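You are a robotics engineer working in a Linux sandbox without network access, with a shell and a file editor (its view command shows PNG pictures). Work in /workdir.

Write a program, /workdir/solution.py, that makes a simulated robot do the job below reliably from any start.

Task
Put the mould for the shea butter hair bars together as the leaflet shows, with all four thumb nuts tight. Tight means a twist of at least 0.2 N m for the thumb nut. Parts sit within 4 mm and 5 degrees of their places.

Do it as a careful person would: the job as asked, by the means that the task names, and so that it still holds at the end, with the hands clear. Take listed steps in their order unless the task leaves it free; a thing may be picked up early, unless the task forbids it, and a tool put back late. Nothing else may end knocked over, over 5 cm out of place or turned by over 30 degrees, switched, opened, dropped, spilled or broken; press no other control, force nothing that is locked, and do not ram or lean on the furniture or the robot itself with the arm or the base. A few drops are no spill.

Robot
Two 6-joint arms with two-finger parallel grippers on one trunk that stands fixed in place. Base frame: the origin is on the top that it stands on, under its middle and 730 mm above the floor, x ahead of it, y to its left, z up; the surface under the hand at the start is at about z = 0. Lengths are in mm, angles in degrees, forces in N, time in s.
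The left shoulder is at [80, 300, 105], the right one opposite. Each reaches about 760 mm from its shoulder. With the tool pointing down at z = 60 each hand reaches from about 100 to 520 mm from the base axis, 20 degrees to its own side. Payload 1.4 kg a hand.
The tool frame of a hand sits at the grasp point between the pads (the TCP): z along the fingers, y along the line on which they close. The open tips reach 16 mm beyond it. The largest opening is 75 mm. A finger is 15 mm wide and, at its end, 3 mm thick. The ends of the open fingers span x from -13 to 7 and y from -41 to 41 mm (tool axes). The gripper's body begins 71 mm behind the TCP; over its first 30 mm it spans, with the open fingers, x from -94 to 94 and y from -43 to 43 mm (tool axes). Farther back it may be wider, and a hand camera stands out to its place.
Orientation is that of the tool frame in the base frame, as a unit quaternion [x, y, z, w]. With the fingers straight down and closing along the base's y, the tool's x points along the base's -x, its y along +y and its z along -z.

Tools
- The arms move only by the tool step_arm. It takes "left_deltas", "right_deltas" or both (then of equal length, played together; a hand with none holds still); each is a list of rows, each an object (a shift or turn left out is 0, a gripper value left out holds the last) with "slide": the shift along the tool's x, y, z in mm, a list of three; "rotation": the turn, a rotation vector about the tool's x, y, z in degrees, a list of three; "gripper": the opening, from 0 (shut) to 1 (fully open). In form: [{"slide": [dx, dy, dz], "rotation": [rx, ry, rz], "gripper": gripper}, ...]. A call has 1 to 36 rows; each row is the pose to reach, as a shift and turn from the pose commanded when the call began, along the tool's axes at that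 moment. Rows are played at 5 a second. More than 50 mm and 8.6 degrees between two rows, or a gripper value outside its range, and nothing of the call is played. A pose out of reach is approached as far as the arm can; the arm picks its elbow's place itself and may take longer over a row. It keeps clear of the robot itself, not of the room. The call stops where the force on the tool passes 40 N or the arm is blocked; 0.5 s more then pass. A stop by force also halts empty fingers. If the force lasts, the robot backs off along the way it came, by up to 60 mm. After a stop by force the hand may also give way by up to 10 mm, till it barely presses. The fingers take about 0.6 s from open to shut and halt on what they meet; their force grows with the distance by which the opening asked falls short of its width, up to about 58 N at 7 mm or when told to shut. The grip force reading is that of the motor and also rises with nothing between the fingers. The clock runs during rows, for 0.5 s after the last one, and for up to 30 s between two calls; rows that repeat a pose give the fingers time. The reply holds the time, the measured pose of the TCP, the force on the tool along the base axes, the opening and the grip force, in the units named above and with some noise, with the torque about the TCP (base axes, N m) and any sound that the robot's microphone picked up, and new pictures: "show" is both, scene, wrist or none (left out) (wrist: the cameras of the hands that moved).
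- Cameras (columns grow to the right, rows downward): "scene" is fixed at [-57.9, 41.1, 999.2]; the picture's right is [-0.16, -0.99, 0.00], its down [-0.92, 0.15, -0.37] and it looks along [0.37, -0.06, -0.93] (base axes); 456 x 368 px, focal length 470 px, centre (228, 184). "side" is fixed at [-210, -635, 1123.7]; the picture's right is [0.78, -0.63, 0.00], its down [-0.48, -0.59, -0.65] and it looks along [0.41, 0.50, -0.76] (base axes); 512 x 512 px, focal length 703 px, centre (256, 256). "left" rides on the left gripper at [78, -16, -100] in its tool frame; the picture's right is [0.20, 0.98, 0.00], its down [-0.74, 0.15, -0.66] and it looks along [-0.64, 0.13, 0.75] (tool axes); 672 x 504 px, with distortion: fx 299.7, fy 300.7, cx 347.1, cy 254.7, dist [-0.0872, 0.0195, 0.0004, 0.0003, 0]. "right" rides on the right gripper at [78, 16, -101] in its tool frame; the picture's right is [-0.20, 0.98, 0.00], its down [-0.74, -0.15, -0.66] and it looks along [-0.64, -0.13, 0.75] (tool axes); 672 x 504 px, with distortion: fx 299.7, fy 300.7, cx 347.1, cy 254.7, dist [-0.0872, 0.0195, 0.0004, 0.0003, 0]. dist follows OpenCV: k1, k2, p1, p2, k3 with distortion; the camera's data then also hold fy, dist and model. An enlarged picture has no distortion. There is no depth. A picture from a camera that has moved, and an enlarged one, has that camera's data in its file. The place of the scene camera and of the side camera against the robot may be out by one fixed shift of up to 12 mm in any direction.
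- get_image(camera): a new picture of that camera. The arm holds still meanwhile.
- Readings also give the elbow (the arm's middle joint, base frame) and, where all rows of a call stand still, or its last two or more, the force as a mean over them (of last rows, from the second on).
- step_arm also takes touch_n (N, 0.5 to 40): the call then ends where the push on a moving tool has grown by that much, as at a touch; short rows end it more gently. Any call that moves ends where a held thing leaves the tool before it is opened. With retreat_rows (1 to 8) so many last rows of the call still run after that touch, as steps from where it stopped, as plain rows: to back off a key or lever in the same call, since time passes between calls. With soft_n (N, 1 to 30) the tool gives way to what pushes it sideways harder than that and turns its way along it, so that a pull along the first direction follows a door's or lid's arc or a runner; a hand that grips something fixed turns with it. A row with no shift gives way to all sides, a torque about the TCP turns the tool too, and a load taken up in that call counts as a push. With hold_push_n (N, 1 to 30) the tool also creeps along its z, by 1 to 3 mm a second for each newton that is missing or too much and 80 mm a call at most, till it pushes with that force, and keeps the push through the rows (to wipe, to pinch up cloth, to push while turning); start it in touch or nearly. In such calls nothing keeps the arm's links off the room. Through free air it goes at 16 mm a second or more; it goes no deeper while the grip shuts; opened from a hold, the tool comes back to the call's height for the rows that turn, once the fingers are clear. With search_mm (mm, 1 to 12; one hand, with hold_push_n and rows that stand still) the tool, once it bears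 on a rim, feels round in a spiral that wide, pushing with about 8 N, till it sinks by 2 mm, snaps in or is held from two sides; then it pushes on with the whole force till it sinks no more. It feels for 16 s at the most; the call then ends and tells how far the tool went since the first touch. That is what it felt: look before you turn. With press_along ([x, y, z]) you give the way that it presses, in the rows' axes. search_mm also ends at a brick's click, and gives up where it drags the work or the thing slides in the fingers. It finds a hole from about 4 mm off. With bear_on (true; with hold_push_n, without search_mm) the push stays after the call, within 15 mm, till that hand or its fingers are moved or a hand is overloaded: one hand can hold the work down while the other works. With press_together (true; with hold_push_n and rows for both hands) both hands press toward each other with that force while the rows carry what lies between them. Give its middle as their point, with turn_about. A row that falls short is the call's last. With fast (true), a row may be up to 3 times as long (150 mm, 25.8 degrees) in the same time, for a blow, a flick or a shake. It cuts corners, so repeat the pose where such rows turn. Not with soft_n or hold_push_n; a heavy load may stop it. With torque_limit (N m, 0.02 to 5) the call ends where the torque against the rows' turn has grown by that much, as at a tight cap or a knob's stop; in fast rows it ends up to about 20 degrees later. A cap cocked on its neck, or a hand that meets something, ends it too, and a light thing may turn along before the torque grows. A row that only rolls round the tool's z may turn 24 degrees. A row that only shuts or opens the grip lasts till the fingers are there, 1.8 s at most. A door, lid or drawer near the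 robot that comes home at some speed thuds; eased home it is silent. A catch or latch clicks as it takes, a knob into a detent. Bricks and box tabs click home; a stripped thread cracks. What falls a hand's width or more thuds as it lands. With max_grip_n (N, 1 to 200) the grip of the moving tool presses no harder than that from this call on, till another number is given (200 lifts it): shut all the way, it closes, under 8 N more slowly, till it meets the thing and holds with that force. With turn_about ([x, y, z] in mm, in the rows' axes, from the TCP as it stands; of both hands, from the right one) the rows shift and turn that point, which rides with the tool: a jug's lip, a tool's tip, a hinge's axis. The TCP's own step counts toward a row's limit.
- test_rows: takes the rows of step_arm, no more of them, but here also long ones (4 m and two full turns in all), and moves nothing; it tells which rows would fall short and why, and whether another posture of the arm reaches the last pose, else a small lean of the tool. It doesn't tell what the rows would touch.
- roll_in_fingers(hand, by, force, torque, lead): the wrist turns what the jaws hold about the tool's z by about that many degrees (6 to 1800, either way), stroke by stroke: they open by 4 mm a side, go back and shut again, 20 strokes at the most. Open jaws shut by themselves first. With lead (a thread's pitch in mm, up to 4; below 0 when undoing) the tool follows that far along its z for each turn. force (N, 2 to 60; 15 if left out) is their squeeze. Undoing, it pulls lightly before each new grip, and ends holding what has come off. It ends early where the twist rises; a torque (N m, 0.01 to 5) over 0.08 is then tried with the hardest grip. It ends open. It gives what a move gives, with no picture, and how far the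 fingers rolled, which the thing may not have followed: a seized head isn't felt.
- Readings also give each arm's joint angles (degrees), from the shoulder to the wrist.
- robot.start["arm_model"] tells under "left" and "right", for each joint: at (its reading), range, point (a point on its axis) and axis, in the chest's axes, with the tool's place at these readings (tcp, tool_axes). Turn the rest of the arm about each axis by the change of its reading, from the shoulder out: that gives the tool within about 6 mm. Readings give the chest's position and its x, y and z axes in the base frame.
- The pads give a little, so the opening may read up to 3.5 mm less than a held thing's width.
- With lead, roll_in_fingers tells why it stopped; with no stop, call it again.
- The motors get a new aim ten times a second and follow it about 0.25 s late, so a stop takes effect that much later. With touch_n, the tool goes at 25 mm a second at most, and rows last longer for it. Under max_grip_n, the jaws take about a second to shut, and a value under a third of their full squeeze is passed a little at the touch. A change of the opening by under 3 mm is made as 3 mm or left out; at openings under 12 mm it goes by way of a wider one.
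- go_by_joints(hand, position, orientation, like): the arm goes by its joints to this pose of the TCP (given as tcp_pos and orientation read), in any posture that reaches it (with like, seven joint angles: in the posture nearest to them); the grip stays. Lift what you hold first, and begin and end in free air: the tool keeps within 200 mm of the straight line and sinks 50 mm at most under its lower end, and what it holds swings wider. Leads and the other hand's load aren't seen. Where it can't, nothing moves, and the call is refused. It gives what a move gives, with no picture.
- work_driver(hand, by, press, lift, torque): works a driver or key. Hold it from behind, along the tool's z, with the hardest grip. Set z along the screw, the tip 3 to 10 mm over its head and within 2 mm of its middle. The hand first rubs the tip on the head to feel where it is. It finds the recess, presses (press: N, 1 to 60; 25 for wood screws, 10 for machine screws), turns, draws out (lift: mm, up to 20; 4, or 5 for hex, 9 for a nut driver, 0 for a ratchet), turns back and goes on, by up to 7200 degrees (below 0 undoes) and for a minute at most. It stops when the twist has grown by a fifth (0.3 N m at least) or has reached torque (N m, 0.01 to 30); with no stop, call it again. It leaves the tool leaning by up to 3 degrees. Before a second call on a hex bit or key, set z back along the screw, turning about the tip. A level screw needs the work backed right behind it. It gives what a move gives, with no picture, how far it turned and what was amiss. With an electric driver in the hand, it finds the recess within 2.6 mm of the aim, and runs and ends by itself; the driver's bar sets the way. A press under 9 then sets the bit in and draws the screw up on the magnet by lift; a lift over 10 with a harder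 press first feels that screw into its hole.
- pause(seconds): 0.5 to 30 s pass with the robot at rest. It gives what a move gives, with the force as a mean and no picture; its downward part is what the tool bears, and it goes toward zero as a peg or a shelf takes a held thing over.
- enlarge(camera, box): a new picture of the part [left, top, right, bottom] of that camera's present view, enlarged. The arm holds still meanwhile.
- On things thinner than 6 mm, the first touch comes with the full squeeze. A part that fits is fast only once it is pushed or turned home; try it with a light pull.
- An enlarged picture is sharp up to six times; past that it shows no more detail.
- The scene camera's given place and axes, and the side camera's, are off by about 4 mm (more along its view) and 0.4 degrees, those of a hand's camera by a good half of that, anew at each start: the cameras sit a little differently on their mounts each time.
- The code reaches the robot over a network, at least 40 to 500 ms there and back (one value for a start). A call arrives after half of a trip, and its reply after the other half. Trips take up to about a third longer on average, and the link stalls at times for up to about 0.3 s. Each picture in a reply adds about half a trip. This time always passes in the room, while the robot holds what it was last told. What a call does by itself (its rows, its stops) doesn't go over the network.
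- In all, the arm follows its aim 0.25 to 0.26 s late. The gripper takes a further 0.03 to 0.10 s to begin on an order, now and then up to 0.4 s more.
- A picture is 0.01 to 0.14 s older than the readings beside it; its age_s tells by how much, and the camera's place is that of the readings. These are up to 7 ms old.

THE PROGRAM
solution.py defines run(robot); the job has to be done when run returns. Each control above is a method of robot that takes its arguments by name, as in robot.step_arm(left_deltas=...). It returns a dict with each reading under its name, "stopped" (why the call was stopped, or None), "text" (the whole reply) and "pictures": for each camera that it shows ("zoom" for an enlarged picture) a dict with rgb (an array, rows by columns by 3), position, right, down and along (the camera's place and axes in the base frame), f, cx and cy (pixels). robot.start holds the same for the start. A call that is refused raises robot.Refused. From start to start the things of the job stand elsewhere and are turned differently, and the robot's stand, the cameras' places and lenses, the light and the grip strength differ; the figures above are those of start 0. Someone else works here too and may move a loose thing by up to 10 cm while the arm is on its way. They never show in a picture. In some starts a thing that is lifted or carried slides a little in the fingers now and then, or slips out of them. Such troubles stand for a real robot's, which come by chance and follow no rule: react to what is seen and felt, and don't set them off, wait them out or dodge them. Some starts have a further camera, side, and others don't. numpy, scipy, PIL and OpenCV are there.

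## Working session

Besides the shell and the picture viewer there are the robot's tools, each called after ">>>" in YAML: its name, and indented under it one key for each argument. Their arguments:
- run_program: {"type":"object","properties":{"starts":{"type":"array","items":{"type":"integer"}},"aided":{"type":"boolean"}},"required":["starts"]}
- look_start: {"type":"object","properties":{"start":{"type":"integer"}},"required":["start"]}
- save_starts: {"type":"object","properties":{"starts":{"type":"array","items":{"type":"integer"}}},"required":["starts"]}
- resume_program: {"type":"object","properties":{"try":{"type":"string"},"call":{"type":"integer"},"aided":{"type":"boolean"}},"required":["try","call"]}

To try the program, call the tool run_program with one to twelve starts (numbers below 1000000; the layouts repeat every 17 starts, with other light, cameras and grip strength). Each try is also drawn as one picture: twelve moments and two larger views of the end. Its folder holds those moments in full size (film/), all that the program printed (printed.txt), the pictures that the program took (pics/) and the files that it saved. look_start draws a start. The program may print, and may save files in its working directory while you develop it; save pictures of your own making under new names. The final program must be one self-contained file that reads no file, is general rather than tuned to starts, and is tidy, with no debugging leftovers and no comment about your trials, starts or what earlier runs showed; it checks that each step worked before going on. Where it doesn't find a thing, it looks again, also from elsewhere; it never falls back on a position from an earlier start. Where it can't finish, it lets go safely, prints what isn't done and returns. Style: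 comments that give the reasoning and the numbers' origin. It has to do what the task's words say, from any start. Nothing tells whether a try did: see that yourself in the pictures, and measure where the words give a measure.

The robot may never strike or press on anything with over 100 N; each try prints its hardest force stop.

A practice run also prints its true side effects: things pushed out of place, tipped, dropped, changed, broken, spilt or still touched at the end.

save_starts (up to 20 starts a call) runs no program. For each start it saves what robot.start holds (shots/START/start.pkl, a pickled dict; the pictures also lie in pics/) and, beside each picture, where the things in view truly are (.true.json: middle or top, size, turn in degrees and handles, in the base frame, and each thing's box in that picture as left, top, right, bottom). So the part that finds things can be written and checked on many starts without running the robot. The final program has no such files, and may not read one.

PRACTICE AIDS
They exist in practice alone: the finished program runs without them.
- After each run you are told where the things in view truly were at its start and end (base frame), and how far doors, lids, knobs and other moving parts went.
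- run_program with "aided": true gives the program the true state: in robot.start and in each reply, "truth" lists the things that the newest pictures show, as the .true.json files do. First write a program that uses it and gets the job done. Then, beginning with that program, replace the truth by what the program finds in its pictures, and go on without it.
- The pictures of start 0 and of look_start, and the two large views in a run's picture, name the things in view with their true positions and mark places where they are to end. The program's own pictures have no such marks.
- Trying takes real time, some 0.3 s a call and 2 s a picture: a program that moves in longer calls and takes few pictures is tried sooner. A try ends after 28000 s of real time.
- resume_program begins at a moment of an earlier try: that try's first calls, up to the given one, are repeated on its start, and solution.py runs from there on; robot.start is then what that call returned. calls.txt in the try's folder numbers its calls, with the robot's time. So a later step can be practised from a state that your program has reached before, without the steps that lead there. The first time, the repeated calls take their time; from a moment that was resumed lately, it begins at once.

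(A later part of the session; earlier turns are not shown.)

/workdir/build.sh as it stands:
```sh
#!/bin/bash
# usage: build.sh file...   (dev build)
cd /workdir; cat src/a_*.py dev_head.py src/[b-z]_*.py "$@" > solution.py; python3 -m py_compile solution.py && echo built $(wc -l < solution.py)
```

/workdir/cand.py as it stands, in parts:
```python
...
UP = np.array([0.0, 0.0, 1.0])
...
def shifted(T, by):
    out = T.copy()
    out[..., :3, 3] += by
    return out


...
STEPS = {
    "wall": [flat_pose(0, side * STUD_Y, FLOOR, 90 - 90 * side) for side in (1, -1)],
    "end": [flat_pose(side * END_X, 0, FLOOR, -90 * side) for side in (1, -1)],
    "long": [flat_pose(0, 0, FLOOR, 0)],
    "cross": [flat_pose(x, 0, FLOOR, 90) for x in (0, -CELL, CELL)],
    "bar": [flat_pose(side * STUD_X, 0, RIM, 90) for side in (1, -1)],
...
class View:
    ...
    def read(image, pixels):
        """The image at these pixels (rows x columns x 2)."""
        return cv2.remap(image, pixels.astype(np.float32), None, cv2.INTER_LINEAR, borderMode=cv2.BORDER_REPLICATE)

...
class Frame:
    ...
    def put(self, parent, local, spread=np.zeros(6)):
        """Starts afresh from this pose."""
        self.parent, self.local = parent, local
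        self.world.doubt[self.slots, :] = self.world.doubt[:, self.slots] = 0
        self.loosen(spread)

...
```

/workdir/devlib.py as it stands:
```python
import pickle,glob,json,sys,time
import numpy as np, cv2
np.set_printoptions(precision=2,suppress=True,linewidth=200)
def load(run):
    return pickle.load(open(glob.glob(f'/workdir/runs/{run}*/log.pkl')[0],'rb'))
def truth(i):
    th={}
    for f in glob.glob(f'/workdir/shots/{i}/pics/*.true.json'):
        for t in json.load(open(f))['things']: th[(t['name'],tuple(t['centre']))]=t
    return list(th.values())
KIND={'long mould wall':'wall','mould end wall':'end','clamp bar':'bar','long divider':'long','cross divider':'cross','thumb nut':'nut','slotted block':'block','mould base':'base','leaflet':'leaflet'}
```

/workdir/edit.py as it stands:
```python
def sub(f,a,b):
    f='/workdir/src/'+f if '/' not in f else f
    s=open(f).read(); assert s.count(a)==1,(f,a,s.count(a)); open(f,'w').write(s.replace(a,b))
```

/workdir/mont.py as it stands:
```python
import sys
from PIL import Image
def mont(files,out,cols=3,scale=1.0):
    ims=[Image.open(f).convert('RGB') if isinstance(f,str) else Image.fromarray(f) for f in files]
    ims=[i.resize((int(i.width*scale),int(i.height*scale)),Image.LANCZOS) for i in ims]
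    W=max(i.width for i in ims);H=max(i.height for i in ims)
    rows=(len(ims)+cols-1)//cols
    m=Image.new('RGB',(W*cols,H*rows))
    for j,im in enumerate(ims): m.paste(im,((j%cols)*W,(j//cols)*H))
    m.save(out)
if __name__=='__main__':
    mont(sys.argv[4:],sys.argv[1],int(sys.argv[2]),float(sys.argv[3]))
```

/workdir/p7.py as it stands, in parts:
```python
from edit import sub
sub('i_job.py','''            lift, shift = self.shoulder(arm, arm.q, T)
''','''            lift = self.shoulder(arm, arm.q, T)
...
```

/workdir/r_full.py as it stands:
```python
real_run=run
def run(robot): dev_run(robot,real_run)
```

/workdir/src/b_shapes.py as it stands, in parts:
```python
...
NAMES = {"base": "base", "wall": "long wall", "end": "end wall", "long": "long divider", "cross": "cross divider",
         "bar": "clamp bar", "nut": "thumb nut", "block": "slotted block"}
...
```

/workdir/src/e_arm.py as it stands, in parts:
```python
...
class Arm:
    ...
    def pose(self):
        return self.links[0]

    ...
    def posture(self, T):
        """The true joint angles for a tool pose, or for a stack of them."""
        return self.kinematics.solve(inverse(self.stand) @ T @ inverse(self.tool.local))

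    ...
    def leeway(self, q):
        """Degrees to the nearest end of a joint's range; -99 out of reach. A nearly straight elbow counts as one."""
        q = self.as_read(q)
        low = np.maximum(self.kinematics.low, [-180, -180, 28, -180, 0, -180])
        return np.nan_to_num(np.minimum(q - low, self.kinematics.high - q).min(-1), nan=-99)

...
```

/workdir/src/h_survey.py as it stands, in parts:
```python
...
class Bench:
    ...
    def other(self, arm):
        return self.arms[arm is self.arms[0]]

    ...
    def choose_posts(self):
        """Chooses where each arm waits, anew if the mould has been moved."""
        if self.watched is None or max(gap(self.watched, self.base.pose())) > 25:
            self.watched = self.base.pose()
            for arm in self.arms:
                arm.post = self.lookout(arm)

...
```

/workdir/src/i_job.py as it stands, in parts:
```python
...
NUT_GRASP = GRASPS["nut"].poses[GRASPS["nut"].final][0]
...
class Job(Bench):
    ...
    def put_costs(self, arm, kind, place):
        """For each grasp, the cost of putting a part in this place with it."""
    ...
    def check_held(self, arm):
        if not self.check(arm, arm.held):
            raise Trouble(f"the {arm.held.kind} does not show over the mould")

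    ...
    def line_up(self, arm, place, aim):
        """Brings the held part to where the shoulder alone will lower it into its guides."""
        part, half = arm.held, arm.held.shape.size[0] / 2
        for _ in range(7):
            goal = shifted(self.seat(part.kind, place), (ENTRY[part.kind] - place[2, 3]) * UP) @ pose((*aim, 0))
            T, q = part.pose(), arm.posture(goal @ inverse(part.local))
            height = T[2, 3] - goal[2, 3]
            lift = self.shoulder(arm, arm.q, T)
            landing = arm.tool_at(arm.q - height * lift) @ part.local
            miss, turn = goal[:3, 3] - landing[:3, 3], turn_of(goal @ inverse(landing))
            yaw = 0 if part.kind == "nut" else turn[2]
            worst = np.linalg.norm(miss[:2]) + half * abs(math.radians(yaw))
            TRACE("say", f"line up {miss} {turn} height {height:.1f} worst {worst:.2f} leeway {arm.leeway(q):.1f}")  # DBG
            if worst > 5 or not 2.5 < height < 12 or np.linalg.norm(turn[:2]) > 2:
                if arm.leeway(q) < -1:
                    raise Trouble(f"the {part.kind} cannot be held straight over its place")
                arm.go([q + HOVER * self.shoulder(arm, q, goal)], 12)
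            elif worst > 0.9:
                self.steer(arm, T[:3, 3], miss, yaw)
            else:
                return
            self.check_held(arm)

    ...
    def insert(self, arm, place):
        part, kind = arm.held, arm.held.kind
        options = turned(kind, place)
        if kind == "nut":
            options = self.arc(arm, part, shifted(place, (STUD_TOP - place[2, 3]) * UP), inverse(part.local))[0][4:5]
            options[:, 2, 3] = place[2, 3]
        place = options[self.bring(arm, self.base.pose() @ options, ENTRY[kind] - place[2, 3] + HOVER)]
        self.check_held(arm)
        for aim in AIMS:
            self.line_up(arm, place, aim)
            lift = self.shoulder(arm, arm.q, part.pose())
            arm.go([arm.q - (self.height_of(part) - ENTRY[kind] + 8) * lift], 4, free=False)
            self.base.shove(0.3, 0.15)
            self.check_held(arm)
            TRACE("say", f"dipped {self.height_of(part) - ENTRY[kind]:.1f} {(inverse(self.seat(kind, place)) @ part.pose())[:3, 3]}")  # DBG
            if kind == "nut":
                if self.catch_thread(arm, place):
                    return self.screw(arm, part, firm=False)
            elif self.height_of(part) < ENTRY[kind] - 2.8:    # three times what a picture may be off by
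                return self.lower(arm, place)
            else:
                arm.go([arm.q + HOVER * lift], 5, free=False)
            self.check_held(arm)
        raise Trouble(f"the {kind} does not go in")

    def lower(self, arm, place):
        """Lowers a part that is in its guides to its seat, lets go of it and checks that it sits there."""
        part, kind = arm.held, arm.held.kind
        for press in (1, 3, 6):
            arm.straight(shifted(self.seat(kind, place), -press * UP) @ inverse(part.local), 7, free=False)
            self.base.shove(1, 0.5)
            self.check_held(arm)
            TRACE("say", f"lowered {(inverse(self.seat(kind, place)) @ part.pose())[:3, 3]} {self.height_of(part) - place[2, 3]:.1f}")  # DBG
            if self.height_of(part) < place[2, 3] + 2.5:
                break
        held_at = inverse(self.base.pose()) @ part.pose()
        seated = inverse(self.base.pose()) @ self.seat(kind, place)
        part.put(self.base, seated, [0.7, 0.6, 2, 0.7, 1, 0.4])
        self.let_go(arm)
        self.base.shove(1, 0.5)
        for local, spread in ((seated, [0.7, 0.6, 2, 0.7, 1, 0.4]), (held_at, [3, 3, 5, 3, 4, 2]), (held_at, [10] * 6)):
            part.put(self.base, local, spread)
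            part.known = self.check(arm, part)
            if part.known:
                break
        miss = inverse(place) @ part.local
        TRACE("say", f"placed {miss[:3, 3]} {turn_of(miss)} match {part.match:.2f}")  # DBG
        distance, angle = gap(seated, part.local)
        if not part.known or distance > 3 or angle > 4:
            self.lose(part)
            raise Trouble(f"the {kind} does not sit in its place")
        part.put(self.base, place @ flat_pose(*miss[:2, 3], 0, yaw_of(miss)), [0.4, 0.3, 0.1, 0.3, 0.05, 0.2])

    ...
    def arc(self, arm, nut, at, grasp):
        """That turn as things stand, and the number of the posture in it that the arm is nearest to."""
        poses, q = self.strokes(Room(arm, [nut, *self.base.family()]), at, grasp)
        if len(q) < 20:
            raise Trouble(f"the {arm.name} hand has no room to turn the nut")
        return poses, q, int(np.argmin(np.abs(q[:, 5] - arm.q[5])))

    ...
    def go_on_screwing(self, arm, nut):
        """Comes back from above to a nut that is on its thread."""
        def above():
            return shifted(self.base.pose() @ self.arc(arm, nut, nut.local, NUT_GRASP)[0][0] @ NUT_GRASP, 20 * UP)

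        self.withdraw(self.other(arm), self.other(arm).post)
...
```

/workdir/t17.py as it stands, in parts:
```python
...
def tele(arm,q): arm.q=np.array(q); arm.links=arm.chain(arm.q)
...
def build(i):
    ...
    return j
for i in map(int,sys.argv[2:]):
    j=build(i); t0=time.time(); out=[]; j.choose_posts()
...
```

```bash
cd /workdir; cat src/e_arm.py | sed -n 95,328p
```

```text
    def levers(self, q):
        """The lever arm of the hand's weight about each joint, in units of 300 mm."""
        T, points, axes = self.kinematics.chain(q)
        weight = T[..., :3, :3] @ (-30, 0, -100) + T[..., :3, 3]
        return -cross(axes, weight[..., None, :] - points)[..., 2] / 300

    def state(self):
        return self.errors

    def correct(self, errors, by):
        self.errors = errors + by.reshape(errors.shape)
        self.q = self.reading + (self.errors[:4] * self.terms).sum(0)
        self.stand = self.foot @ pose(self.errors[4, :3], self.errors[4, 3:]) @ shifted(np.eye(4), -self.foot[:3, 3])
        self.links = self.chain(self.q)

    def chain(self, q):
        T, points, axes = self.kinematics.chain(q)
        return self.stand @ T, apply(self.stand, points), axes @ self.stand[:3, :3].T

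    def pose(self):
        return self.links[0]

    def motion(self):
        G = np.zeros((6, len(self.world.doubt)))
        J = jacobian(self.links, np.zeros(3)) * np.c_[[1, 1, 1] + [math.radians(1)] * 3]
        G[:, self.slots] = np.hstack([J * term for term in self.terms] + [own_motion(self.foot)])
        return G

    def posture(self, T):
        """The true joint angles for a tool pose, or for a stack of them."""
        return self.kinematics.solve(inverse(self.stand) @ T @ inverse(self.tool.local))

    def tool_at(self, q):
        return self.chain(q)[0] @ self.tool.local

    def as_read(self, q):
        return q - self.errors[0] - self.errors[1] * self.levers(q)

    def leeway(self, q):
        """Degrees to the nearest end of a joint's range; -99 out of reach. A nearly straight elbow counts as one."""
        q = self.as_read(q)
        low = np.maximum(self.kinematics.low, [-180, -180, 28, -180, 0, -180])
        return np.nan_to_num(np.minimum(q - low, self.kinematics.high - q).min(-1), nan=-99)

    def balls(self, q, opening, extra=np.zeros((0, 4))):
        """Centres and radii of balls that fill the hand, further balls in the tool's frame, and the arm's links."""
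        T, points, _ = self.chain(q)
        hand = np.vstack([hand_balls(opening), (*self.camera.local[:3, 3] - 7 * UP, CAMERA_RADIUS), extra])
        shares = np.array([0.25, 0.5, 0.75, 1])[:, None]
        links = [points[..., i:i + 1, :] * (1 - shares) + points[..., i + 1:i + 2, :] * shares for i in (1, 2, 3)]
        centres = np.concatenate([apply(T @ self.tool.local, hand[:, :3])] + links + [points[..., 5:, :]], -2)
        return centres, np.r_[hand[:, 3], np.full(LINK_BALLS, 48.0)]

    def hides(self, camera, points):
        eye = camera.pose()[:3, 3]
        rays = (points - eye) / np.linalg.norm(points - eye, axis=1)[:, None]
        if camera is not self.camera:
            centres, radii = self.balls(self.q, self.opening)
            along = rays @ (centres - eye).T
            return ((along > 0) & (along < np.linalg.norm(points - eye, axis=1)[:, None] + radii)
                    & (((centres - eye) ** 2).sum(1) - along ** 2 < (radii + 4) ** 2)).any(1)
        back = inverse(self.tool.pose())
        eye, far = apply(back, eye), apply(back, eye + 400 * rays)
        out = blocked(eye, far, BODY_SOLID)
        for side, solids in FINGER_SOLIDS.items():
            jaw = np.array([0, side * self.opening / 2, 0])
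            out |= blocked(eye - jaw, far - jaw, solids)
        return out

    def view(self, points=None):
        """A picture from the hand's camera; of these points (base frame), an enlarged one."""
        if points is None:
            return View(self.robot.get_image(camera=self.name)["pictures"][self.name], self.camera)
        whole = self.first_view
        pixels, size = whole.project(apply(inverse(self.camera.pose()), points)), np.array([whole.width, whole.height])
        half = np.clip(np.ptp(pixels, axis=0) / 2 + 8, size / 10, size / 2)    # no more than five times
        middle = np.clip((pixels.min(0) + pixels.max(0)) / 2, half, size - half)
        box = np.r_[middle - half, middle + half].round().astype(int).tolist()
        return View(self.robot.enlarge(camera=self.name, box=box)["pictures"]["zoom"], self.camera)

    # How it moves
    def moved(self, reply, way):
        """Takes in a reply after a way of so many mm. What the model leaves unexplained fades and is drawn anew."""
        for arm in self.world.arms:    # an arm at rest creeps by millimetres
            arm.note(reply)
        kept, slots = math.exp(-way / 150), self.tool.slots
        self.tool.local = blend(np.eye(4), self.tool.local, kept)
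        self.world.doubt[slots, :] *= kept
        self.world.doubt[:, slots] *= kept
        self.tool.loosen(UNEXPLAINED * math.sqrt(1.12 - kept ** 2))
        TRACE("move", self)  # DBG

    def regain(self):
        """Rows count from the commanded pose, which no reading tells. go_by_joints sets it to a known one."""
        if not self.aim_known:
            aim = self.within_range(self.reading)
            T = self.kinematics.forward(aim)
            with contextlib.suppress(self.robot.Refused):    # then the reading has to do for the aim until next time
                reply = self.robot.go_by_joints(hand=self.name, position=T[:3, 3].tolist(),
                                                orientation=Rotation.from_matrix(T[:3, :3]).as_quat().tolist())
                self.aim, self.aim_known = aim, True
                self.moved(reply, 5)

    def within_range(self, aims):
        """The robot cuts an aim off about a degree before the end of a joint's range."""
        return np.clip(aims, self.kinematics.low + 1.4, self.kinematics.high - 1.4)

    def deltas(self, aims, opening):
        """The rows that lead from the first of these aims through the others."""
        poses = self.kinematics.forward(aims)
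        steps = inverse(poses[0]) @ poses[1:]
        grip = {} if opening is None else {"gripper": min(1.0, opening / FULLY_OPEN)}
        return {self.name + "_deltas": [{"slide": step[:3, 3].tolist(), "rotation": turn.tolist(), **grip}
                                        for step, turn in zip(steps, turn_of(steps))]}

    def allowed(self, postures, opening):
        """Whether the robot would go through these postures; it keeps a wide berth of its own body."""
        self.regain()
        high = self.drawn_in(postures[0][0] * self.kinematics.signs[0], 300, 250)
        aims = np.vstack([np.linspace(self.aim, high, 8), np.linspace(high, self.as_read(postures[0]), 6)[1:-1],
                          self.as_read(np.array(postures))])
        deltas = self.deltas(self.within_range(aims), opening)
        rows, = deltas.values()
        for before, row in zip(rows, rows[1:]):    # a long row turns by the difference of the rotation vectors
            if np.linalg.norm(np.subtract(row["rotation"], before["rotation"])) > 180:
                row["rotation"] = (row["rotation"] - 360 * unit(row["rotation"])).tolist()
        try:
            text = self.robot.test_rows(**deltas)["text"]
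        except self.robot.Refused:
            return True
        return "short" not in text or "other arm" in text    # the true way there keeps clear of the other arm

    def play(self, aims, opening=None, **options):
        """Sends the motors through these aims, a row each, with rows put between where a step would be refused."""
        rows, stride = [self.aim], 3 if options.get("fast") else 1
        for aim in self.within_range(np.array(aims)):
            distance, angle = gap(self.kinematics.forward(rows[-1]), self.kinematics.forward(aim))
            rows += list(np.linspace(rows[-1], aim, 2 + int(max(distance / 47, angle / 8.1) / stride))[1:])
        for first in range(1, len(rows), 36):
            part = np.array(rows[first - 1:first + 36])
            try:
                reply = self.robot.step_arm(**self.deltas(part, opening), **options)
            except self.robot.Refused as refusal:
                raise Trouble(f"a move of the {self.name} arm was refused: {refusal}") from refusal
            distance, angle = gap(*self.kinematics.forward(part[[0, -1]]))
            self.aim, self.cornered = part[-1], "short" in reply["text"]
            if reply["stopped"] or self.cornered:
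                self.interrupted(reply, distance + 2 * angle)
                raise Stopped(f"the {self.name} arm stopped: {reply['stopped'] or 'it fell short'}")
            self.moved(reply, distance + 2 * angle)

    def interrupted(self, reply, way):
        """After a call that ended by itself, the aim is about where the arm is."""
        self.aim, self.aim_known = np.array(reply[self.name + "_joint angles"])[Kinematics.REAL], False
        self.moved(reply, way)

    def trail_terms(self, q, senses):
        levers = self.levers(q)
        return np.stack([senses, senses * np.abs(levers), np.ones_like(levers), levers], -1)

    def aims_for(self, q, senses):
        """The aims at which the joints, moving in these senses (0: at rest), come to be at q."""
        return self.as_read(q) + (self.trail_terms(q, senses) * self.trail).sum(-1)

    def follow(self, path, opening=None, free=True, **options):
        """Goes through these postures, a row each. Every moving joint is aimed ahead by its friction band; at the
        end the aims go back to the middle of the bands, where friction holds the joints still."""
        path = np.vstack([self.q, path])
        steps = np.diff(path, axis=0)
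        senses = np.sign(steps) * (np.abs(steps) > 0.02 * np.abs(steps).max(1)[:, None]) * (np.abs(steps).sum(0) > 0.12)
        aims = self.aims_for(path[1:], senses)
        # Taking up the bands shifts the aim by some mm, which at a limit may be past it.
        take_up = [] if self.cornered else [self.aims_for(path[0], 0.8 * senses[0])]
        self.play([*take_up, *aims, aims[-1], self.aims_for(path[-1], np.zeros(6))], opening, **options)
        last_run = (steps * np.cumprod((senses == senses[-1])[::-1], axis=0)[::-1]).sum(0)
        TRACE("follow", self, path[-1], senses[-1], last_run)  # DBG
        if free:
            self.learn(path[-1], senses[-1], (np.abs(last_run) > 0.8) & (senses[-1] != 0))

    def learn(self, goal, senses, moved):
        """Corrects the bands and biases of the joints that moved by how far from their goal they stopped."""
        terms, misses, aims = self.trail_terms(goal, senses), goal - self.q, self.aims_for(goal, senses)
        for j in np.flatnonzero(moved & (np.abs(misses) < 1.5) & (self.within_range(aims) == aims)):
            doubt = self.trail_doubt[j] + 0.05 ** 2 * np.eye(4)
            gain = doubt @ terms[j] / (terms[j] @ doubt @ terms[j] + 0.15 ** 2)    # a stop scatters by 0.15 degrees
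            self.trail[j] += gain * misses[j]
            self.trail_doubt[j] = doubt - np.outer(gain, terms[j] @ doubt)

    def go(self, postures, step=36.0, opening=None, free=True):
        """Goes by the joints through these postures, step mm (or a sixth as many degrees) a row, and eases to a stop."""
        if np.isnan(postures).any():
            raise Trouble(f"out of the {self.name} arm's reach")
        path = [self.q]
        for i, q in enumerate(postures):
            distance, angle = gap(self.tool_at(path[-1]), self.tool_at(q))
            rows = max(distance, 5 * angle, 6 * np.abs(q - path[-1]).max()) / step
            shares = np.linspace(0, 1, 2 + int(rows))[1:]
            if i == len(postures) - 1:
                shares = np.r_[shares[:-1], 1 - np.array([0.45, 0.15, 0]) * shares[0]]
            path += list(path[-1] + shares[:, None] * (q - path[-1]))
        self.follow(path[1:], opening, free)

    def straight(self, T, step=12.0, opening=None, free=True):
        start = self.tool.pose()
        shares = np.linspace(0, 1, 2 + int(gap(start, T)[0] / step))[1:]
        self.go(self.posture(np.array([blend(start, T, share) for share in shares])), 1.05 * step, opening, free)

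    def nudge(self, by):
        """Turns joints by a fraction of a degree. They would stick and then jump, so they are swung to and fro
        about the goal, less each time; that leaves them within about 0.15 degrees of it."""
        q, senses = self.q + by, np.sign(by)
        swings = np.repeat([1.45, -1.28, 1.14, -1.0, 0.85], 2)
        self.play([self.aims_for(q, swing * senses) for swing in (*swings, 0)])
        TRACE("say", f"nudge {by[3:].round(2).tolist()} left {(q - self.q).round(2).tolist()} trail {self.trail[3:].round(2).tolist()}")  # DBG
        self.learn(q, np.zeros(6), senses != 0)

    def grip(self, opening, force=200, relax=False):
        """Moves the fingers; a force of 200 is no limit. With relax, the arm first stops pushing on what it holds."""
        aim = self.aims_for(self.q, np.zeros(6)) if relax else self.aim
        self.play([aim] * (4 if force == 200 else 6), opening, max_grip_n=force)

    def drawn_in(self, bearing, radius=240.0, height=190.0):
        """A posture with the hand close to the arm's base and high enough to carry any part over all others."""
        turned = flat_pose(*self.kinematics.base, 0, bearing)
        return self.kinematics.solve(turned @ pose((radius, 0, height), (0, 162, 0)))

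    def aside(self, bearing=95.0, *place):
        """Drawn in and turned by so much toward the arm's own side."""
        return self.drawn_in(bearing * np.sign(self.kinematics.base[1]), *place)


def camera_pose(picture):
    return pose(picture["position"], turn_of(np.c_[picture["right"], picture["down"], picture["along"]]))
```

```bash
cd /workdir; P=runs/026_start314/pics; python3 mont.py v/a.png 4 0.55 $P/709_left.png $P/711_left.png $P/716_left.png $P/721_left.png $P/750_left.png $P/753_left.png $P/754_zoom.png $P/757_left.png $P/788_left.png $P/791_left.png $P/792_zoom.png $P/795_left.png; python3 - <<'E'
import json
for n in (709,711,716,753,757,791,795,859):
    d=json.load(open(f'/workdir/runs/026_start314/pics/{n}_left.json')); print(n,{k:d[k] for k in d if k in('position','along')})
E
./build.sh r_full.py; cat > t40.py <<'E'
import sys
sys.argv=['x','0']
exec(open('t17.py').read().split("for i in map(int,sys.argv[2:])")[0])
for i in range(17):
    j=build(i); j.choose_posts(); out=[]
    for kind in STEPS:
        for p,P in zip([p for p in j.parts if p.kind==kind],STEPS[kind]): p.put(j.base,P,np.ones(6))
    for nut in [p for p in j.parts if p.kind=='nut']:
        place=nut.local; nut.parent=None
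        a=min(j.arms,key=lambda arm:j.put_costs(arm,'nut',place).min()); nut.parent=j.base
        tele(j.other(a),j.other(a).post)
        nut.local=shifted(place,6*UP)
        poses,q,_=j.arc(a,nut,nut.local,NUT_GRASP)
        lee=[a.leeway(a.posture(shifted(j.base.pose()@poses[k]@NUT_GRASP,h*UP))) for k,h in((0,0),(0,12),(0,20),(len(q)//2,20))]
        out.append('%s %s'%(a.name[0],np.round(lee,1)))
        nut.local=place
    print(i,' | '.join(out))
E
OMP_NUM_THREADS=1 timeout 200 python3 t40.py
```

```text
709 {'position': [467.9, 145.7, 139.2], 'along': [0.419, 0.503, -0.7559]}
711 {'position': [470.5, 144.9, 122.4], 'along': [0.4183, 0.5049, -0.7551]}
716 {'position': [471.0, 144.5, 139.1], 'along': [0.421, 0.5024, -0.7551]}
753 {'position': [388.6, 55.7, 193.5], 'along': [-0.2912, -0.6638, -0.6889]}
757 {'position': [268.8, 36.1, 201.9], 'along': [0.5783, -0.3448, -0.7394]}
791 {'position': [384.7, 53.8, 198.8], 'along': [-0.2643, -0.651, -0.7115]}
795 {'position': [289.0, 53.5, 203.1], 'along': [0.4849, -0.5059, -0.7134]}
859 {'position': [353.9, 66.4, 224.0], 'along': [-0.0105, -0.7541, -0.6567]}
built 2682
0 r [5.3 5.3 5.3 7.5] | r [ 6.   6.   5.9 13.6] | l [5.5 5.6 5.6 3.8] | l [ 4.3  4.3  4.4 12.3]
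1 l [4.5 4.5 4.5 5.6] | l [ 5.2  5.2  5.2 12.9] | l [ 6.1  6.1  6.1 12.2] | l [ 4.4  4.4  4.4 13.2]
2 l [ 4.   4.   4.  12.8] | l [ 5.5  5.5  5.5 12.7] | l [5.1 5.1 5.1 9.8] | l [ 5.   4.9  4.9 14. ]
3 r [ 5.3  5.3  5.3 11.3] | r [ 5.4  5.4  5.3 13.8] | r [ 4.1  0.9 -1.4  3.8] | r [4.6 4.6 4.6 8.8]
4 l [4.4 4.4 4.4 5.5] | l [ 5.1  5.2  5.2 12.8] | l [ 5.9  5.9  5.9 12.1] | l [ 4.1  4.1  4.1 13.2]
5 r [5.  5.  5.  8.3] | r [ 4.4  4.4  4.4 13.8] | l [4.7 4.7 4.7 6.3] | l [ 4.6  4.7  4.7 13. ]
6 r [5.5 5.5 5.5 7. ] | r [ 4.4  4.4  4.3 13.4] | l [5.  5.1 5.1 5.6] | l [ 5.9  5.9  6.  12.9]
7 r [4.5 4.5 4.5 9.7] | r [ 5.7  5.6  5.6 14. ] | l [4.6 4.6 4.6 3.4] | l [5.1 5.1 5.1 8.5]
8 r [ 4.7  4.7  4.7 10.8] | r [ 5.3  5.3  5.3 13.8] | r [ 4.2  1.  -1.3  3.8] | r [4.2 4.2 4.2 9.1]
9 l [ 4.9  4.9  4.9 10.3] | l [ 5.4  5.4  5.4 14. ] | l [ 4.9  4.9  4.9 11.4] | l [ 6.1  6.1  6.1 13.7]
10 r [5.2 5.2 5.1 7.7] | r [ 5.9  5.9  5.9 13.7] | l [4.6 4.6 4.6 4.6] | l [ 5.   5.   5.  12.4]
11 r [5.1 5.1 5.1 2.5] | r [ 5.8  5.7  5.7 11.5] | l [4.4 4.4 4.4 8.6] | l [ 4.9  4.9  4.9 14. ]
12 l [5.2 5.2 5.2 4.9] | l [ 4.2  4.2  4.2 12.7] | l [ 4.1  4.1  4.1 11.8] | l [ 4.5  4.5  4.5 13.4]
13 l [ 5.   5.   4.9 13.8] | l [ 5.6  5.6  5.6 11.4] | l [ 4.3  4.3  4.3 14. ] | l [ 5.6  5.6  5.6 10.5]
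14 r [ 4.1  0.9 -1.4  3.6] | r [5.7 5.6 5.6 8.8] | l [ 4.7  4.7  4.7 10.9] | l [ 4.8  4.9  4.9 13.9]
15 r [6.  5.9 5.9 4.5] | r [ 4.9  4.9  4.8 12.3] | l [5.6 5.6 5.6 8.6] | l [ 4.9  5.   5.  13.8]
16 l [ 4.9  5.   5.  10.3] | l [ 5.5  5.5  5.6 14.1] | l [ 4.8  4.8  4.8 11.4] | l [ 6.   5.9  5.9 13.8]
```

View /workdir/v/a.png

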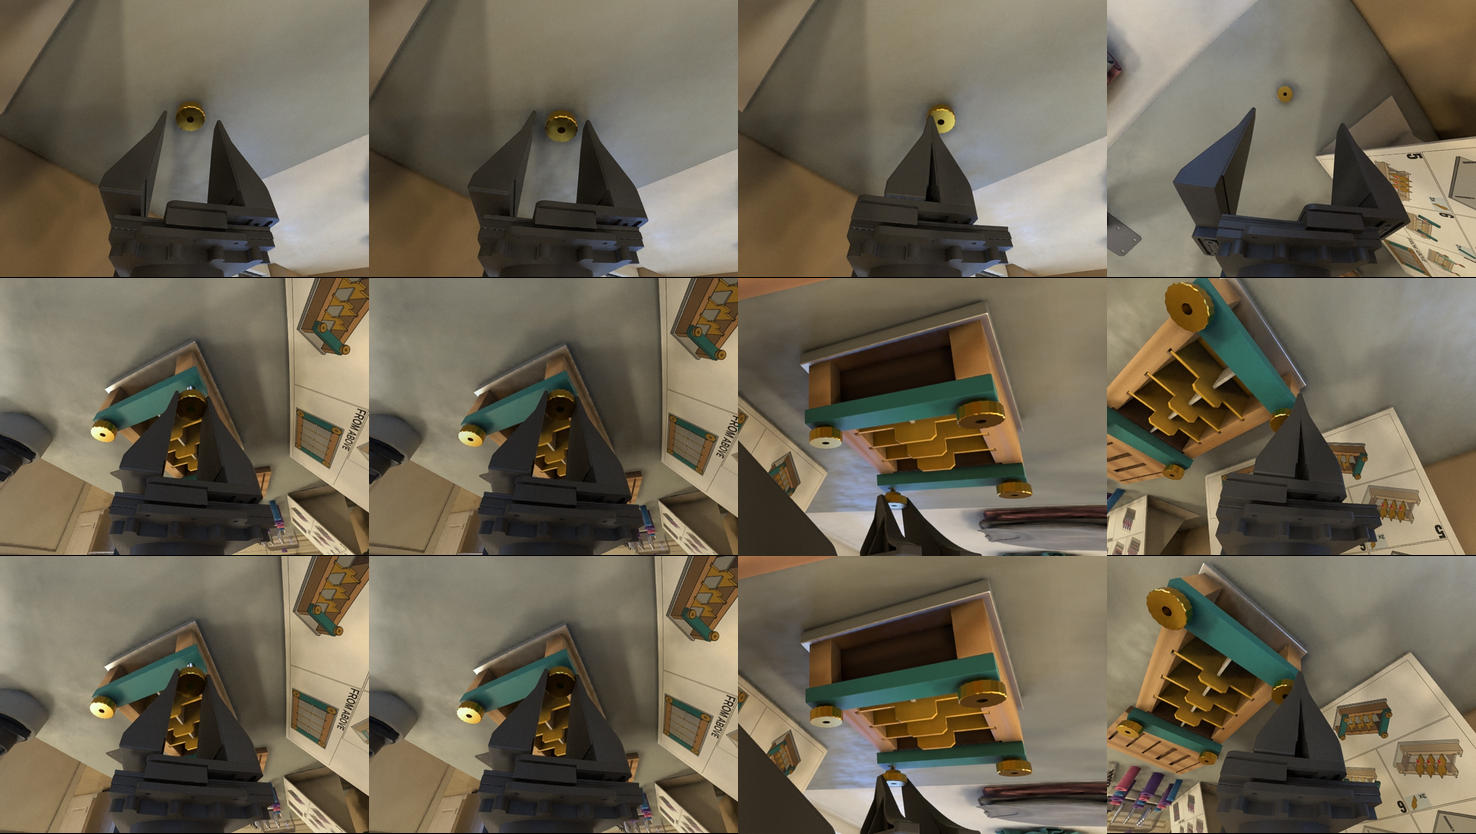

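```bash
cd /workdir; python3 - <<'E'
from edit import sub
sub('i_job.py','''        def above():
            return shifted(self.base.pose() @ self.arc(arm, nut, nut.local, NUT_GRASP)[0][0] @ NUT_GRASP, 20 * UP)
''','''        def above():    # at that point of the stroke where the joints have most to spare, as they have less higher up
            tools = shifted(self.base.pose() @ self.arc(arm, nut, nut.local, NUT_GRASP)[0] @ NUT_GRASP, 20 * UP)
            return tools[np.argmax(arm.leeway(arm.posture(tools)))]
''')
sub('i_job.py','f"the {arm.held.kind} does not show over the mould"','f"the {NAMES[arm.held.kind]} does not show over the mould"')
sub('i_job.py','f"the {part.kind} cannot be held straight over its place"','f"the {NAMES[part.kind]} cannot be held straight over its place"')
sub('i_job.py','f"the {kind} does not go in"','f"the {NAMES[kind]} does not go in"')
sub('i_job.py','f"the {kind} does not sit in its place"','f"the {NAMES[kind]} does not sit in its place"')
E
cat src/f_find.py; grep -n "def lie" -A22 src/d_world.py; grep -n "def shove" -B2 -A12 src/d_world.py; grep -n "^WALL\|^PLATE\|^NUT\|^BAR\|^RIM\|^STUD" src/b_shapes.py; grep -n "def at_rest" -A8 src/*.py; cat r_drop2.py | head -60; sed -n 40,75p runs/026_start332/calls.txt | tr '\n' ';'; ls runs/026_start332/pics | grep png | head -60 | tr '\n' ' '
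```

```text
# ----------------------------------------------------------------------------------------------
# Finding a thing whose place is not known.
# ----------------------------------------------------------------------------------------------
HALF_TURN = flat_pose(0, 0, 0, 180)


def at_rest(kind, roll):
    """The pose of a thing that has rolled by so much about its length and rests on the table, over the origin."""
    (middle, half), T = SHAPES[kind].room[0], pose(turn=(roll, 0, 0))
    return shifted(T, np.abs(T[2, :3]) @ half * UP - T[:3, :3] @ middle)


def top_face(kind, rest):
    """Of the face that shows most from above, or of a thin part's broad face: its middle, points on its rim, the
    rim's way and its outward normal at each, and the face's two sizes."""
    middle, half = SHAPES[kind].room[0]
    axis = 1 if half[1] < 5 else int(np.argmax(np.abs(rest[2, :3]) / half))
    (a, b), (u, v) = np.delete(2 * half, axis), np.delete(rest[:3, :3], axis, 1).T
    middle = apply(rest, middle) + rest[:3, axis] * math.copysign(half[axis], rest[2, axis])
    if kind == "nut" and axis == 2:
        outward = np.array([math.cos(t) * u + math.sin(t) * v for t in np.radians(np.arange(0, 360, 30))])
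        return middle, middle + a / 2 * outward, cross(UP, outward), outward, (a, b)
    rim = [(middle + side * out * far / 2 + share * way * length, way, side * out)
           for way, length, out, far in ((u, a, v, b), (v, b, u, a)) for side in (-1, 1)
           for share in np.linspace(-0.5, 0.5, 2 * int(np.clip(length / 25, 2, 7)) + 1)[1::2]]
    return (middle, *np.transpose(rim, (1, 0, 2)), (a, b))


def sweep(world, view, kind, rest, low, high):
    """Lays a thing's top face all over this stretch of the table, at all turns. Returns (score, pose) for the
    places where its colour is inside and not outside and there are edges along its rim, the best first."""
    middle, rim, ways, outward, sizes = top_face(kind, rest)
    colour, back = SHAPES[kind].colour, inverse(view.camera.pose())
    points = np.vstack([rim, rim + 4 * ways, rim - min(8, min(sizes) / 3) * outward, rim + 8 * outward]).astype(np.float32)
    step = float(np.clip(min(sizes) / 2.5, 8, 16))
    turn_step = min(360.0, math.degrees(step / (max(sizes) / 2)))
    places = np.stack(np.meshgrid(*[np.arange(a, b, step) for a, b in zip(low, high)]), -1).reshape(-1, 2)
    seen = apply(back, np.c_[places, np.zeros(len(places))] + middle)
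    keep = view.shows(seen, -20)
    scale = view.focal[0] / np.median(seen[keep, 2]) if keep.any() else 1.0
    maps = view.maps([colour], max(1.5, 0.6 * step * scale))
    places = places[keep & (look_up(maps, DIRECTIONS, np.clip(view.project(seen), 12, (view.width - 12, view.height - 12))) > 0.25)]
    yaws = [0] if kind == "nut" and abs(rest[2, 2]) > 0.9 else np.arange(0, 180 if abs(rest[2, :3]).max() > 0.99 else 360, turn_step)
    if kind == "leaflet":    # it faces the robot
        yaws = np.arange(-125, -55, turn_step)
    tries = np.array([(x, y, yaw) for yaw in yaws for x, y in places], np.float32).reshape(-1, 3)

    def score(some):
        flat = (points[:, 0] + 1j * points[:, 1]) * np.exp(1j * np.radians(some[:, 2:])) + some[:, :1] + 1j * some[:, 1:2]
        where = np.stack([flat.real, flat.imag, np.broadcast_to(points[:, 2], flat.shape)], -1)
        on, ahead, inside, outside = np.split(view.project(apply(back, where)), 4, 1)
        edges = look_up(maps, (direction_bin(ahead - on) + DIRECTIONS // 2) % DIRECTIONS, on).mean(1)
        inside, outside = look_up(maps, DIRECTIONS, inside).mean(1), look_up(maps, DIRECTIONS, outside).mean(1)
        return inside * (2 * edges + (0 if colour == "grey" else 1 - outside))

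    def best_apart(distance, most):
        scores = np.concatenate([score(tries[i:i + 4000]) for i in range(0, len(tries), 4000)])
        order, chosen = np.argsort(-scores)[:3000], []
        while len(order) and len(chosen) < most:
            chosen.append(order[0])
            order = order[np.linalg.norm(tries[order, :2] - tries[order[0], :2], axis=1) > distance]
        return tries[chosen], scores[chosen]

    if not len(tries):
        return []
    for share in (0.5, 0.25):
        tries = np.repeat(best_apart(2 * share * step, 60)[0], 40, 0)
        tries = tries + share * world.random.normal(size=tries.shape) * (step, step, turn_step * (len(yaws) > 1))
        maps = view.maps([colour], max(1.5, 0.6 * share * step * scale))
    return [(s, flat_pose(x, y, 0, yaw) @ rest) for (x, y, yaw), s in zip(*best_apart(0.8 * min(sizes) + 5, 30))]


def inside(point, thing, margin):
    return (np.abs(apply(inverse(thing.pose()), point) - thing.shape.middle) < thing.shape.size / 2 + margin).all()


def doubled(world, thing):
    """Whether a fit has drawn a thing onto a like one that is known already."""
    return any(inside(thing.middle(), twin, 1) for twin in world.present() if twin.kind == thing.kind and twin is not thing)


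def taken(world, view, T, shape, beneath=()):
    """Whether a thing with this pose would be inside or behind one that is known already, and is not beneath it."""
    middle = apply(T, shape.middle)
    if any(inside(middle, other, (4, 4, 12)) for other in world.present() if other not in beneath):
        return True
    return world.hidden(view, (middle + np.abs(T[2, :3]) @ shape.size / 2 * UP)[None])[0]


def face_grooves(world, view, thing):
    """Turns a wall round if the picture has the grooves' mouths along the other edge of its top. They differ in
    colour from the top beside them; plain wood does not. Returns whether it turned the wall."""
    notches = np.array(thing.shape.notches)
    rows = np.array([notches * (side, side, 1) + (x, 0, 0.2) for side in (1, -1) for x in (0, -9, 9)])
    where = apply(thing.pose(), rows)
    seen = apply(inverse(view.camera.pose()), where)
    clear = (view.shows(seen) & ~world.hidden(view, where.reshape(-1, 3)).reshape(rows.shape[:2])).reshape(2, 3, -1).all(1)
    if not clear.any(1).all():
        return False
    logs = np.log(view.read(view.smooth, view.project(seen)) + 10).reshape(2, 3, -1, 3)
    contrast = np.linalg.norm(logs[:, 0] - logs[:, 1:].mean(1), axis=-1)
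    own, other = (contrast * clear).sum(1) / clear.sum(1)
    TRACE("grooves", thing.kind, own, other)  # DBG
    if other > 1.5 * own + 0.03:
        thing.turn_round()
        return True
    return False


def find(world, view, thing, riders, low, high, roll=0):
    """Searches the picture for a thing between these corners of the table, and checks the likeliest places with
    the whole shape and what rides on it. Returns whether it was found."""
    for member in [thing] + riders:
        member.known = False
    guesses = sweep(world, view, thing.kind, at_rest(thing.kind, roll), low, high)
    guesses = [T for _, T in guesses if not taken(world, view, T, thing.shape)][:5]
    saved, best, best_state = world.save(), 0.5, None    # more than half of the edges have to show
    for T in guesses:
        for turned in (T, T @ HALF_TURN) if riders else (T,):
            thing.lie(turned, 5, 4)
            for rider in riders:
                rider.known = True
            measure(world, view, [thing] + riders)
            if thing.agrees() and thing.shape.notches and face_grooves(world, view, thing):
                measure(world, view, [thing])
            seen = [t for t in [thing] + riders if t.in_view()]
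            genuine = thing.agrees() and not doubled(world, thing)
            quality = np.mean([t.match * min(1.0, t.fill / 0.7) for t in seen]) if genuine else 0
            TRACE("guess", thing.kind, thing.pose(), thing.count, thing.match, thing.fill, quality)  # DBG
            if quality > best:
                best, best_state = quality, world.save()
            world.restore(saved)
        if best > 0.7:
            break
    world.restore(best_state or saved)
    for member in [thing] + riders:
        member.known = best_state is not None
    return thing.known


def look_alikes(part, T, heading):
    """The poses that fill the same box as T does. The top and the bottom of a wall look much the same; one that
    stands is taken to be upright, and one that has toppled to point the way that it did before."""
    about = pose(part.shape.room[0][0])
    turns = [(0, 0, 0), (180, 0, 0), (0, 180, 0), (0, 0, 180)][:4 if part.shape.notches else 2]
    poses = [T @ about @ pose(turn=turn) @ inverse(about) for turn in turns]
    if part.kind == "bar":    # it is the same either way up
        return [max(poses, key=lambda P: P[2, 2])]
    if part.shape.notches:
        return [P for P in poses if (P[2, 2] if abs(P[2, 2]) > 0.5 else P[:3, 0] @ heading) > 0]
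    return poses


def much_the_same(part, T):
    """Whether a part is within 6 mm and 10 degrees of a pose, whatever its turn about its own z."""
    now = part.pose()
    return (np.linalg.norm(apply(T, part.shape.middle) - part.middle()) < 6 and now[:3, 2] @ T[:3, 2] > 0.985
            and (now[:3, 1] @ T[:3, 1] > 0 or not part.shape.notches))


def own_evidence(marks, claimed):
    """The edges found for a part less twice those missed. Those that other things account for count neither way."""
    pixels, across = claimed.pixels[claimed.found > 0.5], claimed.across[claimed.found > 0.5]
    apart = marks.pixels[:, None] - pixels
    shared = (np.linalg.norm(apart, axis=2) < 8) & (np.abs((apart * across).sum(2)) < 2) & (np.abs(marks.across @ across.T) > 0.9)
    return (3 * marks.found - 2) * ~shared.any(1) @ marks.worth()


def unsupported(part, others):
    """By how much a part floats above the table and clear of the other things, or has sunk into the table."""
    points = apply(part.pose(), part.shape.corners)
    gaps = [np.linalg.norm(np.maximum(np.abs(apply(inverse(other.pose()), points) - middle) - half, 0), axis=1).min()
            for other in others for middle, half in other.shape.room]
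    return abs(min([points[:, 2].min()] + gaps))


def choose(world, view, part, poses):
    """Gives a part that one of these poses for which the picture speaks most, if it speaks for any. Each is tried
    as it is and as if the part leant on something. Returns whether a known part has kept its pose."""
    saved, best, best_state = world.save(), 2, None    # 2 is the worth of one short edge, which may be chance
    before, part.known = part.pose() if part.known else None, False
    others = world.present()
    claimed, part.known = judge(world, view, others), True
    for T, leaning in [(None, False)] * (before is not None) + list(itertools.product(poses, (False, True))):
        if T is not None:
            part.lie(T, 4, 3)
            part.loosen(leaning * np.array([0, 0, 4, 7, 7, 0]), parents_axes=True)
        measure(world, view, [part])
        if part.agrees() and not doubled(world, part):
            trust = 1.15 if T is None else 0.8 if leaning else 1    # more freedom fits more
            evidence = own_evidence(judge(world, view, [part]), claimed) * trust * ramp(unsupported(part, others), 10, 2)
            TRACE("choice", part.kind, part.pose(), T is None, leaning, part.count, part.match, part.fill, part.evidence, evidence)  # DBG
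            if evidence > best:
                best, best_state = evidence, world.save()
        world.restore(saved)
    world.restore(best_state or saved)
    part.known = best_state is not None
    return part.known and before is not None and much_the_same(part, before)


def whole_view(robot, name, camera):
    """A fixed camera's picture at twice its size, put together from four enlarged quarters."""
    height, width = robot.start["pictures"][name]["rgb"].shape[:2]
    tiles = [[robot.enlarge(camera=name, box=[left, top, left + width // 2, top + height // 2])["pictures"]["zoom"]
              for left in (0, width // 2)] for top in (0, height // 2)]
    return View({**tiles[0][0], "rgb": np.vstack([np.hstack([tile["rgb"] for tile in row]) for row in tiles])}, camera)
63:    def lie(self, T, spread, spread_yaw):
64-        """Starts afresh at rest on the table, where it can only shift and turn in the table's plane."""
65-        self.put(None, T)
66-        self.shove(spread, spread_yaw)
67-        self.loosen([0.1, 0.1, 0.1, 0.03, 0.03, 0.03])
68-        self.known = True
69-
70-    def shove(self, spread, spread_yaw):
71-        """Allows for its having been pushed about on the table."""
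72-        self.loosen([spread, spread, 0, 0, 0, spread_yaw], parents_axes=True)
73-
74-    def turn_round(self):
75-        """Takes the thing to be turned by half a turn about its own z."""
76-        signs = np.array([-1, -1, 1, -1, -1, 1])
77-        self.local = self.local @ flat_pose(0, 0, 0, 180)
78-        self.world.doubt[self.slots, :] *= signs[:, None]
79-        self.world.doubt[:, self.slots] *= signs
80-
81-    def in_view(self):
82-        return self.count >= 12
83-
84-    def agrees(self):
85-        """Where a thing truly is, most of its edges and its colour show; beside it, few do. Bright metal may
68-        self.known = True
69-
70:    def shove(self, spread, spread_yaw):
71-        """Allows for its having been pushed about on the table."""
72-        self.loosen([spread, spread, 0, 0, 0, spread_yaw], parents_axes=True)
73-
74-    def turn_round(self):
75-        """Takes the thing to be turned by half a turn about its own z."""
76-        signs = np.array([-1, -1, 1, -1, -1, 1])
77-        self.local = self.local @ flat_pose(0, 0, 0, 180)
78-        self.world.doubt[self.slots, :] *= signs[:, None]
79-        self.world.doubt[:, self.slots] *= signs
80-
81-    def in_view(self):
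82-        return self.count >= 12
7:PLATE, FEET = (233.8, 141.5, 14.1), 2.5    # the plate's height includes its feet
8:STUD_X, STUD_Y, STUD_TOP, STUD_RADIUS = 97.45, 55.25, 80.9, 2.7
11:WALL, END, LONG, CROSS = (222.0, 19.85, 45.0), (96.0, 8.0, 45.0), (166.0, 3.05, 44.0), (96.0, 3.05, 60.0)
13:BAR, NUT, BLOCK = (134.0, 27.8, 14.0), (26.2, 26.2, 15.2), (212.0, 184.2, 15.8)
19:RIM = FLOOR + WALL[2]
src/f_find.py:9:def at_rest(kind, roll):
src/f_find.py-10-    """The pose of a thing that has rolled by so much about its length and rests on the table, over the origin."""
src/f_find.py-11-    (middle, half), T = SHAPES[kind].room[0], pose(turn=(roll, 0, 0))
src/f_find.py-12-    return shifted(T, np.abs(T[2, :3]) @ half * UP - T[:3, :3] @ middle)
src/f_find.py-13-
src/f_find.py-14-
src/f_find.py-15-def top_face(kind, rest):
src/f_find.py-16-    """Of the face that shows most from above, or of a thin part's broad face: its middle, points on its rim, the
src/f_find.py-17-    rim's way and its outward normal at each, and the face's two sizes."""
def vantage(j,point,used,arms):
    tools=shifted(GRASPS["nut"].poses,(*point[:2],0))@pose((50,0,-150)); best=None
    for arm in arms:
        q=arm.posture(tools); eyes=(tools@arm.camera.local)[:,:3,3]; rays=eyes-point; rays/=np.linalg.norm(rays,axis=1)[:,None]
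        room=Room(arm,planning=True); costs=room.strain(q,75)+6*ramp(rays[:,2],0.95,0.6)
        for u in used: costs=costs+8*ramp(rays@u,0.8,1)
        ok=np.isfinite(costs); costs[ok]+=np.where(room.clearance(q[ok],75)[2]>96,0,np.inf)
        i=np.argmin(costs)
        if best is None or costs[i]<best[0]: best=costs[i],arm,q[i],rays[i]
    return best
def snap(j,arm,part,point,tag):
    r=j.robot.get_image(camera=arm.name); ov=j.overview; j.overview=None
    for a in j.arms: a.first_view.smooth=None; a.first_view.rgb=None; a.first_view.kept={}; a.first_view.marks=None
    dump((j,arm,part,point,r['pictures'][arm.name],r.get('truth')),'snap%s.pkl'%tag); j.overview=ov
    cv2.imwrite('snap%s.jpg'%tag,r['pictures'][arm.name]['rgb'][...,::-1])
def run(robot):
    def body(robot):
        j=Job(robot); j.park(); j.survey()
        k=int(abs(robot.start['left_tcp_pos'][0]*10+robot.start['right_tcp_pos'][1]*10))%3
        rack=['end','end','long','cross','cross','cross']
        seq=[(x,i not in (k,3+k)) for i,x in enumerate(rack[:4+k])]
        print('k',k); gone=[]; fp=j.free_places
        for n,(kind,away) in enumerate(seq):
          try:
            j.choose_posts(); parts=j.parts; j.parts=[p for p in parts if p not in gone]
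            j.free_places=lambda kind: fp(kind)[:sum(p.kind==kind for p in j.parts)]
            try: part,arm,g,place,spot=j.plan(kind)
            finally: j.parts=parts; del j.free_places
            j.withdraw(j.other(arm),j.other(arm).post); j.pick(arm,part,g); j.rise(arm)
            if away:
                spots,onward=j.spots(part,np.zeros((2,len(GRASPS[kind].poses))))
                costs=Room(arm,loaded=False).costs(kind,spots@inverse(part.local),20)
                for p in gone: costs=costs+20*ramp(np.linalg.norm(spots[:,:2,3]-p.middle()[:2],axis=1),150,0)
                j.bring(arm,[spots[np.argmin(costs)]],20)
            point=part.middle()*(1,1,0); arm.held=None; j.lose(part); gone.append(part); arm.grip(75)
            snap(j,arm,part,point,'%d%s%s_0'%(n,kind,'' if away else 'R')); used=[unit(arm.camera.pose()[:3,3]-point)]
            for v in (1,2)[:1+(not away)]:
                c,_,q,ray=vantage(j,point,used,[arm])
                if np.isfinite(c): j.travel(arm,q); used.append(ray); snap(j,arm,part,point,'%d%s%s_%d'%(n,kind,'' if away else 'R',v))
          except Trouble as e: print(kind,e); j.recover()
    dev_run(robot,body)
40 83.8 s enlarge;41 89.4 s step_arm;42 89.5 s get_image;43 89.8 s enlarge;44 91.7 s step_arm;45 94.5 s step_arm;46 94.6 s get_image;47 94.8 s enlarge;48 95.3 s get_image;49 97.8 s step_arm;50 105.6 s step_arm;51 111.9 s step_arm;52 112.0 s get_image;53 115.0 s step_arm;54 115.1 s get_image;55 118.1 s step_arm;56 118.2 s get_image;57 121.2 s step_arm;58 121.3 s get_image;59 123.1 s step_arm;60 125.9 s step_arm;61 128.4 s step_arm;62 129.2 s go_by_joints;63 129.2 s get_image;64 131.3 s step_arm;65 133.3 s step_arm;66 140.0 s step_arm;67 140.1 s get_image;68 149.4 s step_arm;69 149.5 s get_image;70 158.0 s step_arm;71 158.1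 s get_image;72 161.9 s enlarge;73 166.8 s step_arm;74 166.9 s get_image;75 175.9 s step_arm;000_left.png 000_right.png 000_scene.png 000_side.png 010_zoom.png 011_zoom.png 012_zoom.png 013_zoom.png 017_right.png 020_left.png 022_left.png 025_left.png 032_left.png 033_zoom.png 035_left.png 036_zoom.png 039_left.png 040_zoom.png 042_left.png 043_zoom.png 046_left.png 047_zoom.png 049_left.png 050_zoom.png 053_left.png 054_zoom.png 058_left.png 059_zoom.png 060_right.png 066_left.png 068_left.png 071_left.png 073_left.png 079_left.png 084_left.png 087_left.png 090_left.png 091_zoom.png 094_left.png 098_zoom.png 099_zoom.png 100_zoom.png 101_zoom.png 102_zoom.png 104_zoom.png 105_zoom.png 106_zoom.png 110_zoom.png 111_zoom.png 112_zoom.png 113_zoom.png 114_zoom.png 115_zoom.png 116_zoom.png 117_zoom.png 121_left.png 124_left.png 126_left.png 130_zoom.png 131_zoom.png 
```

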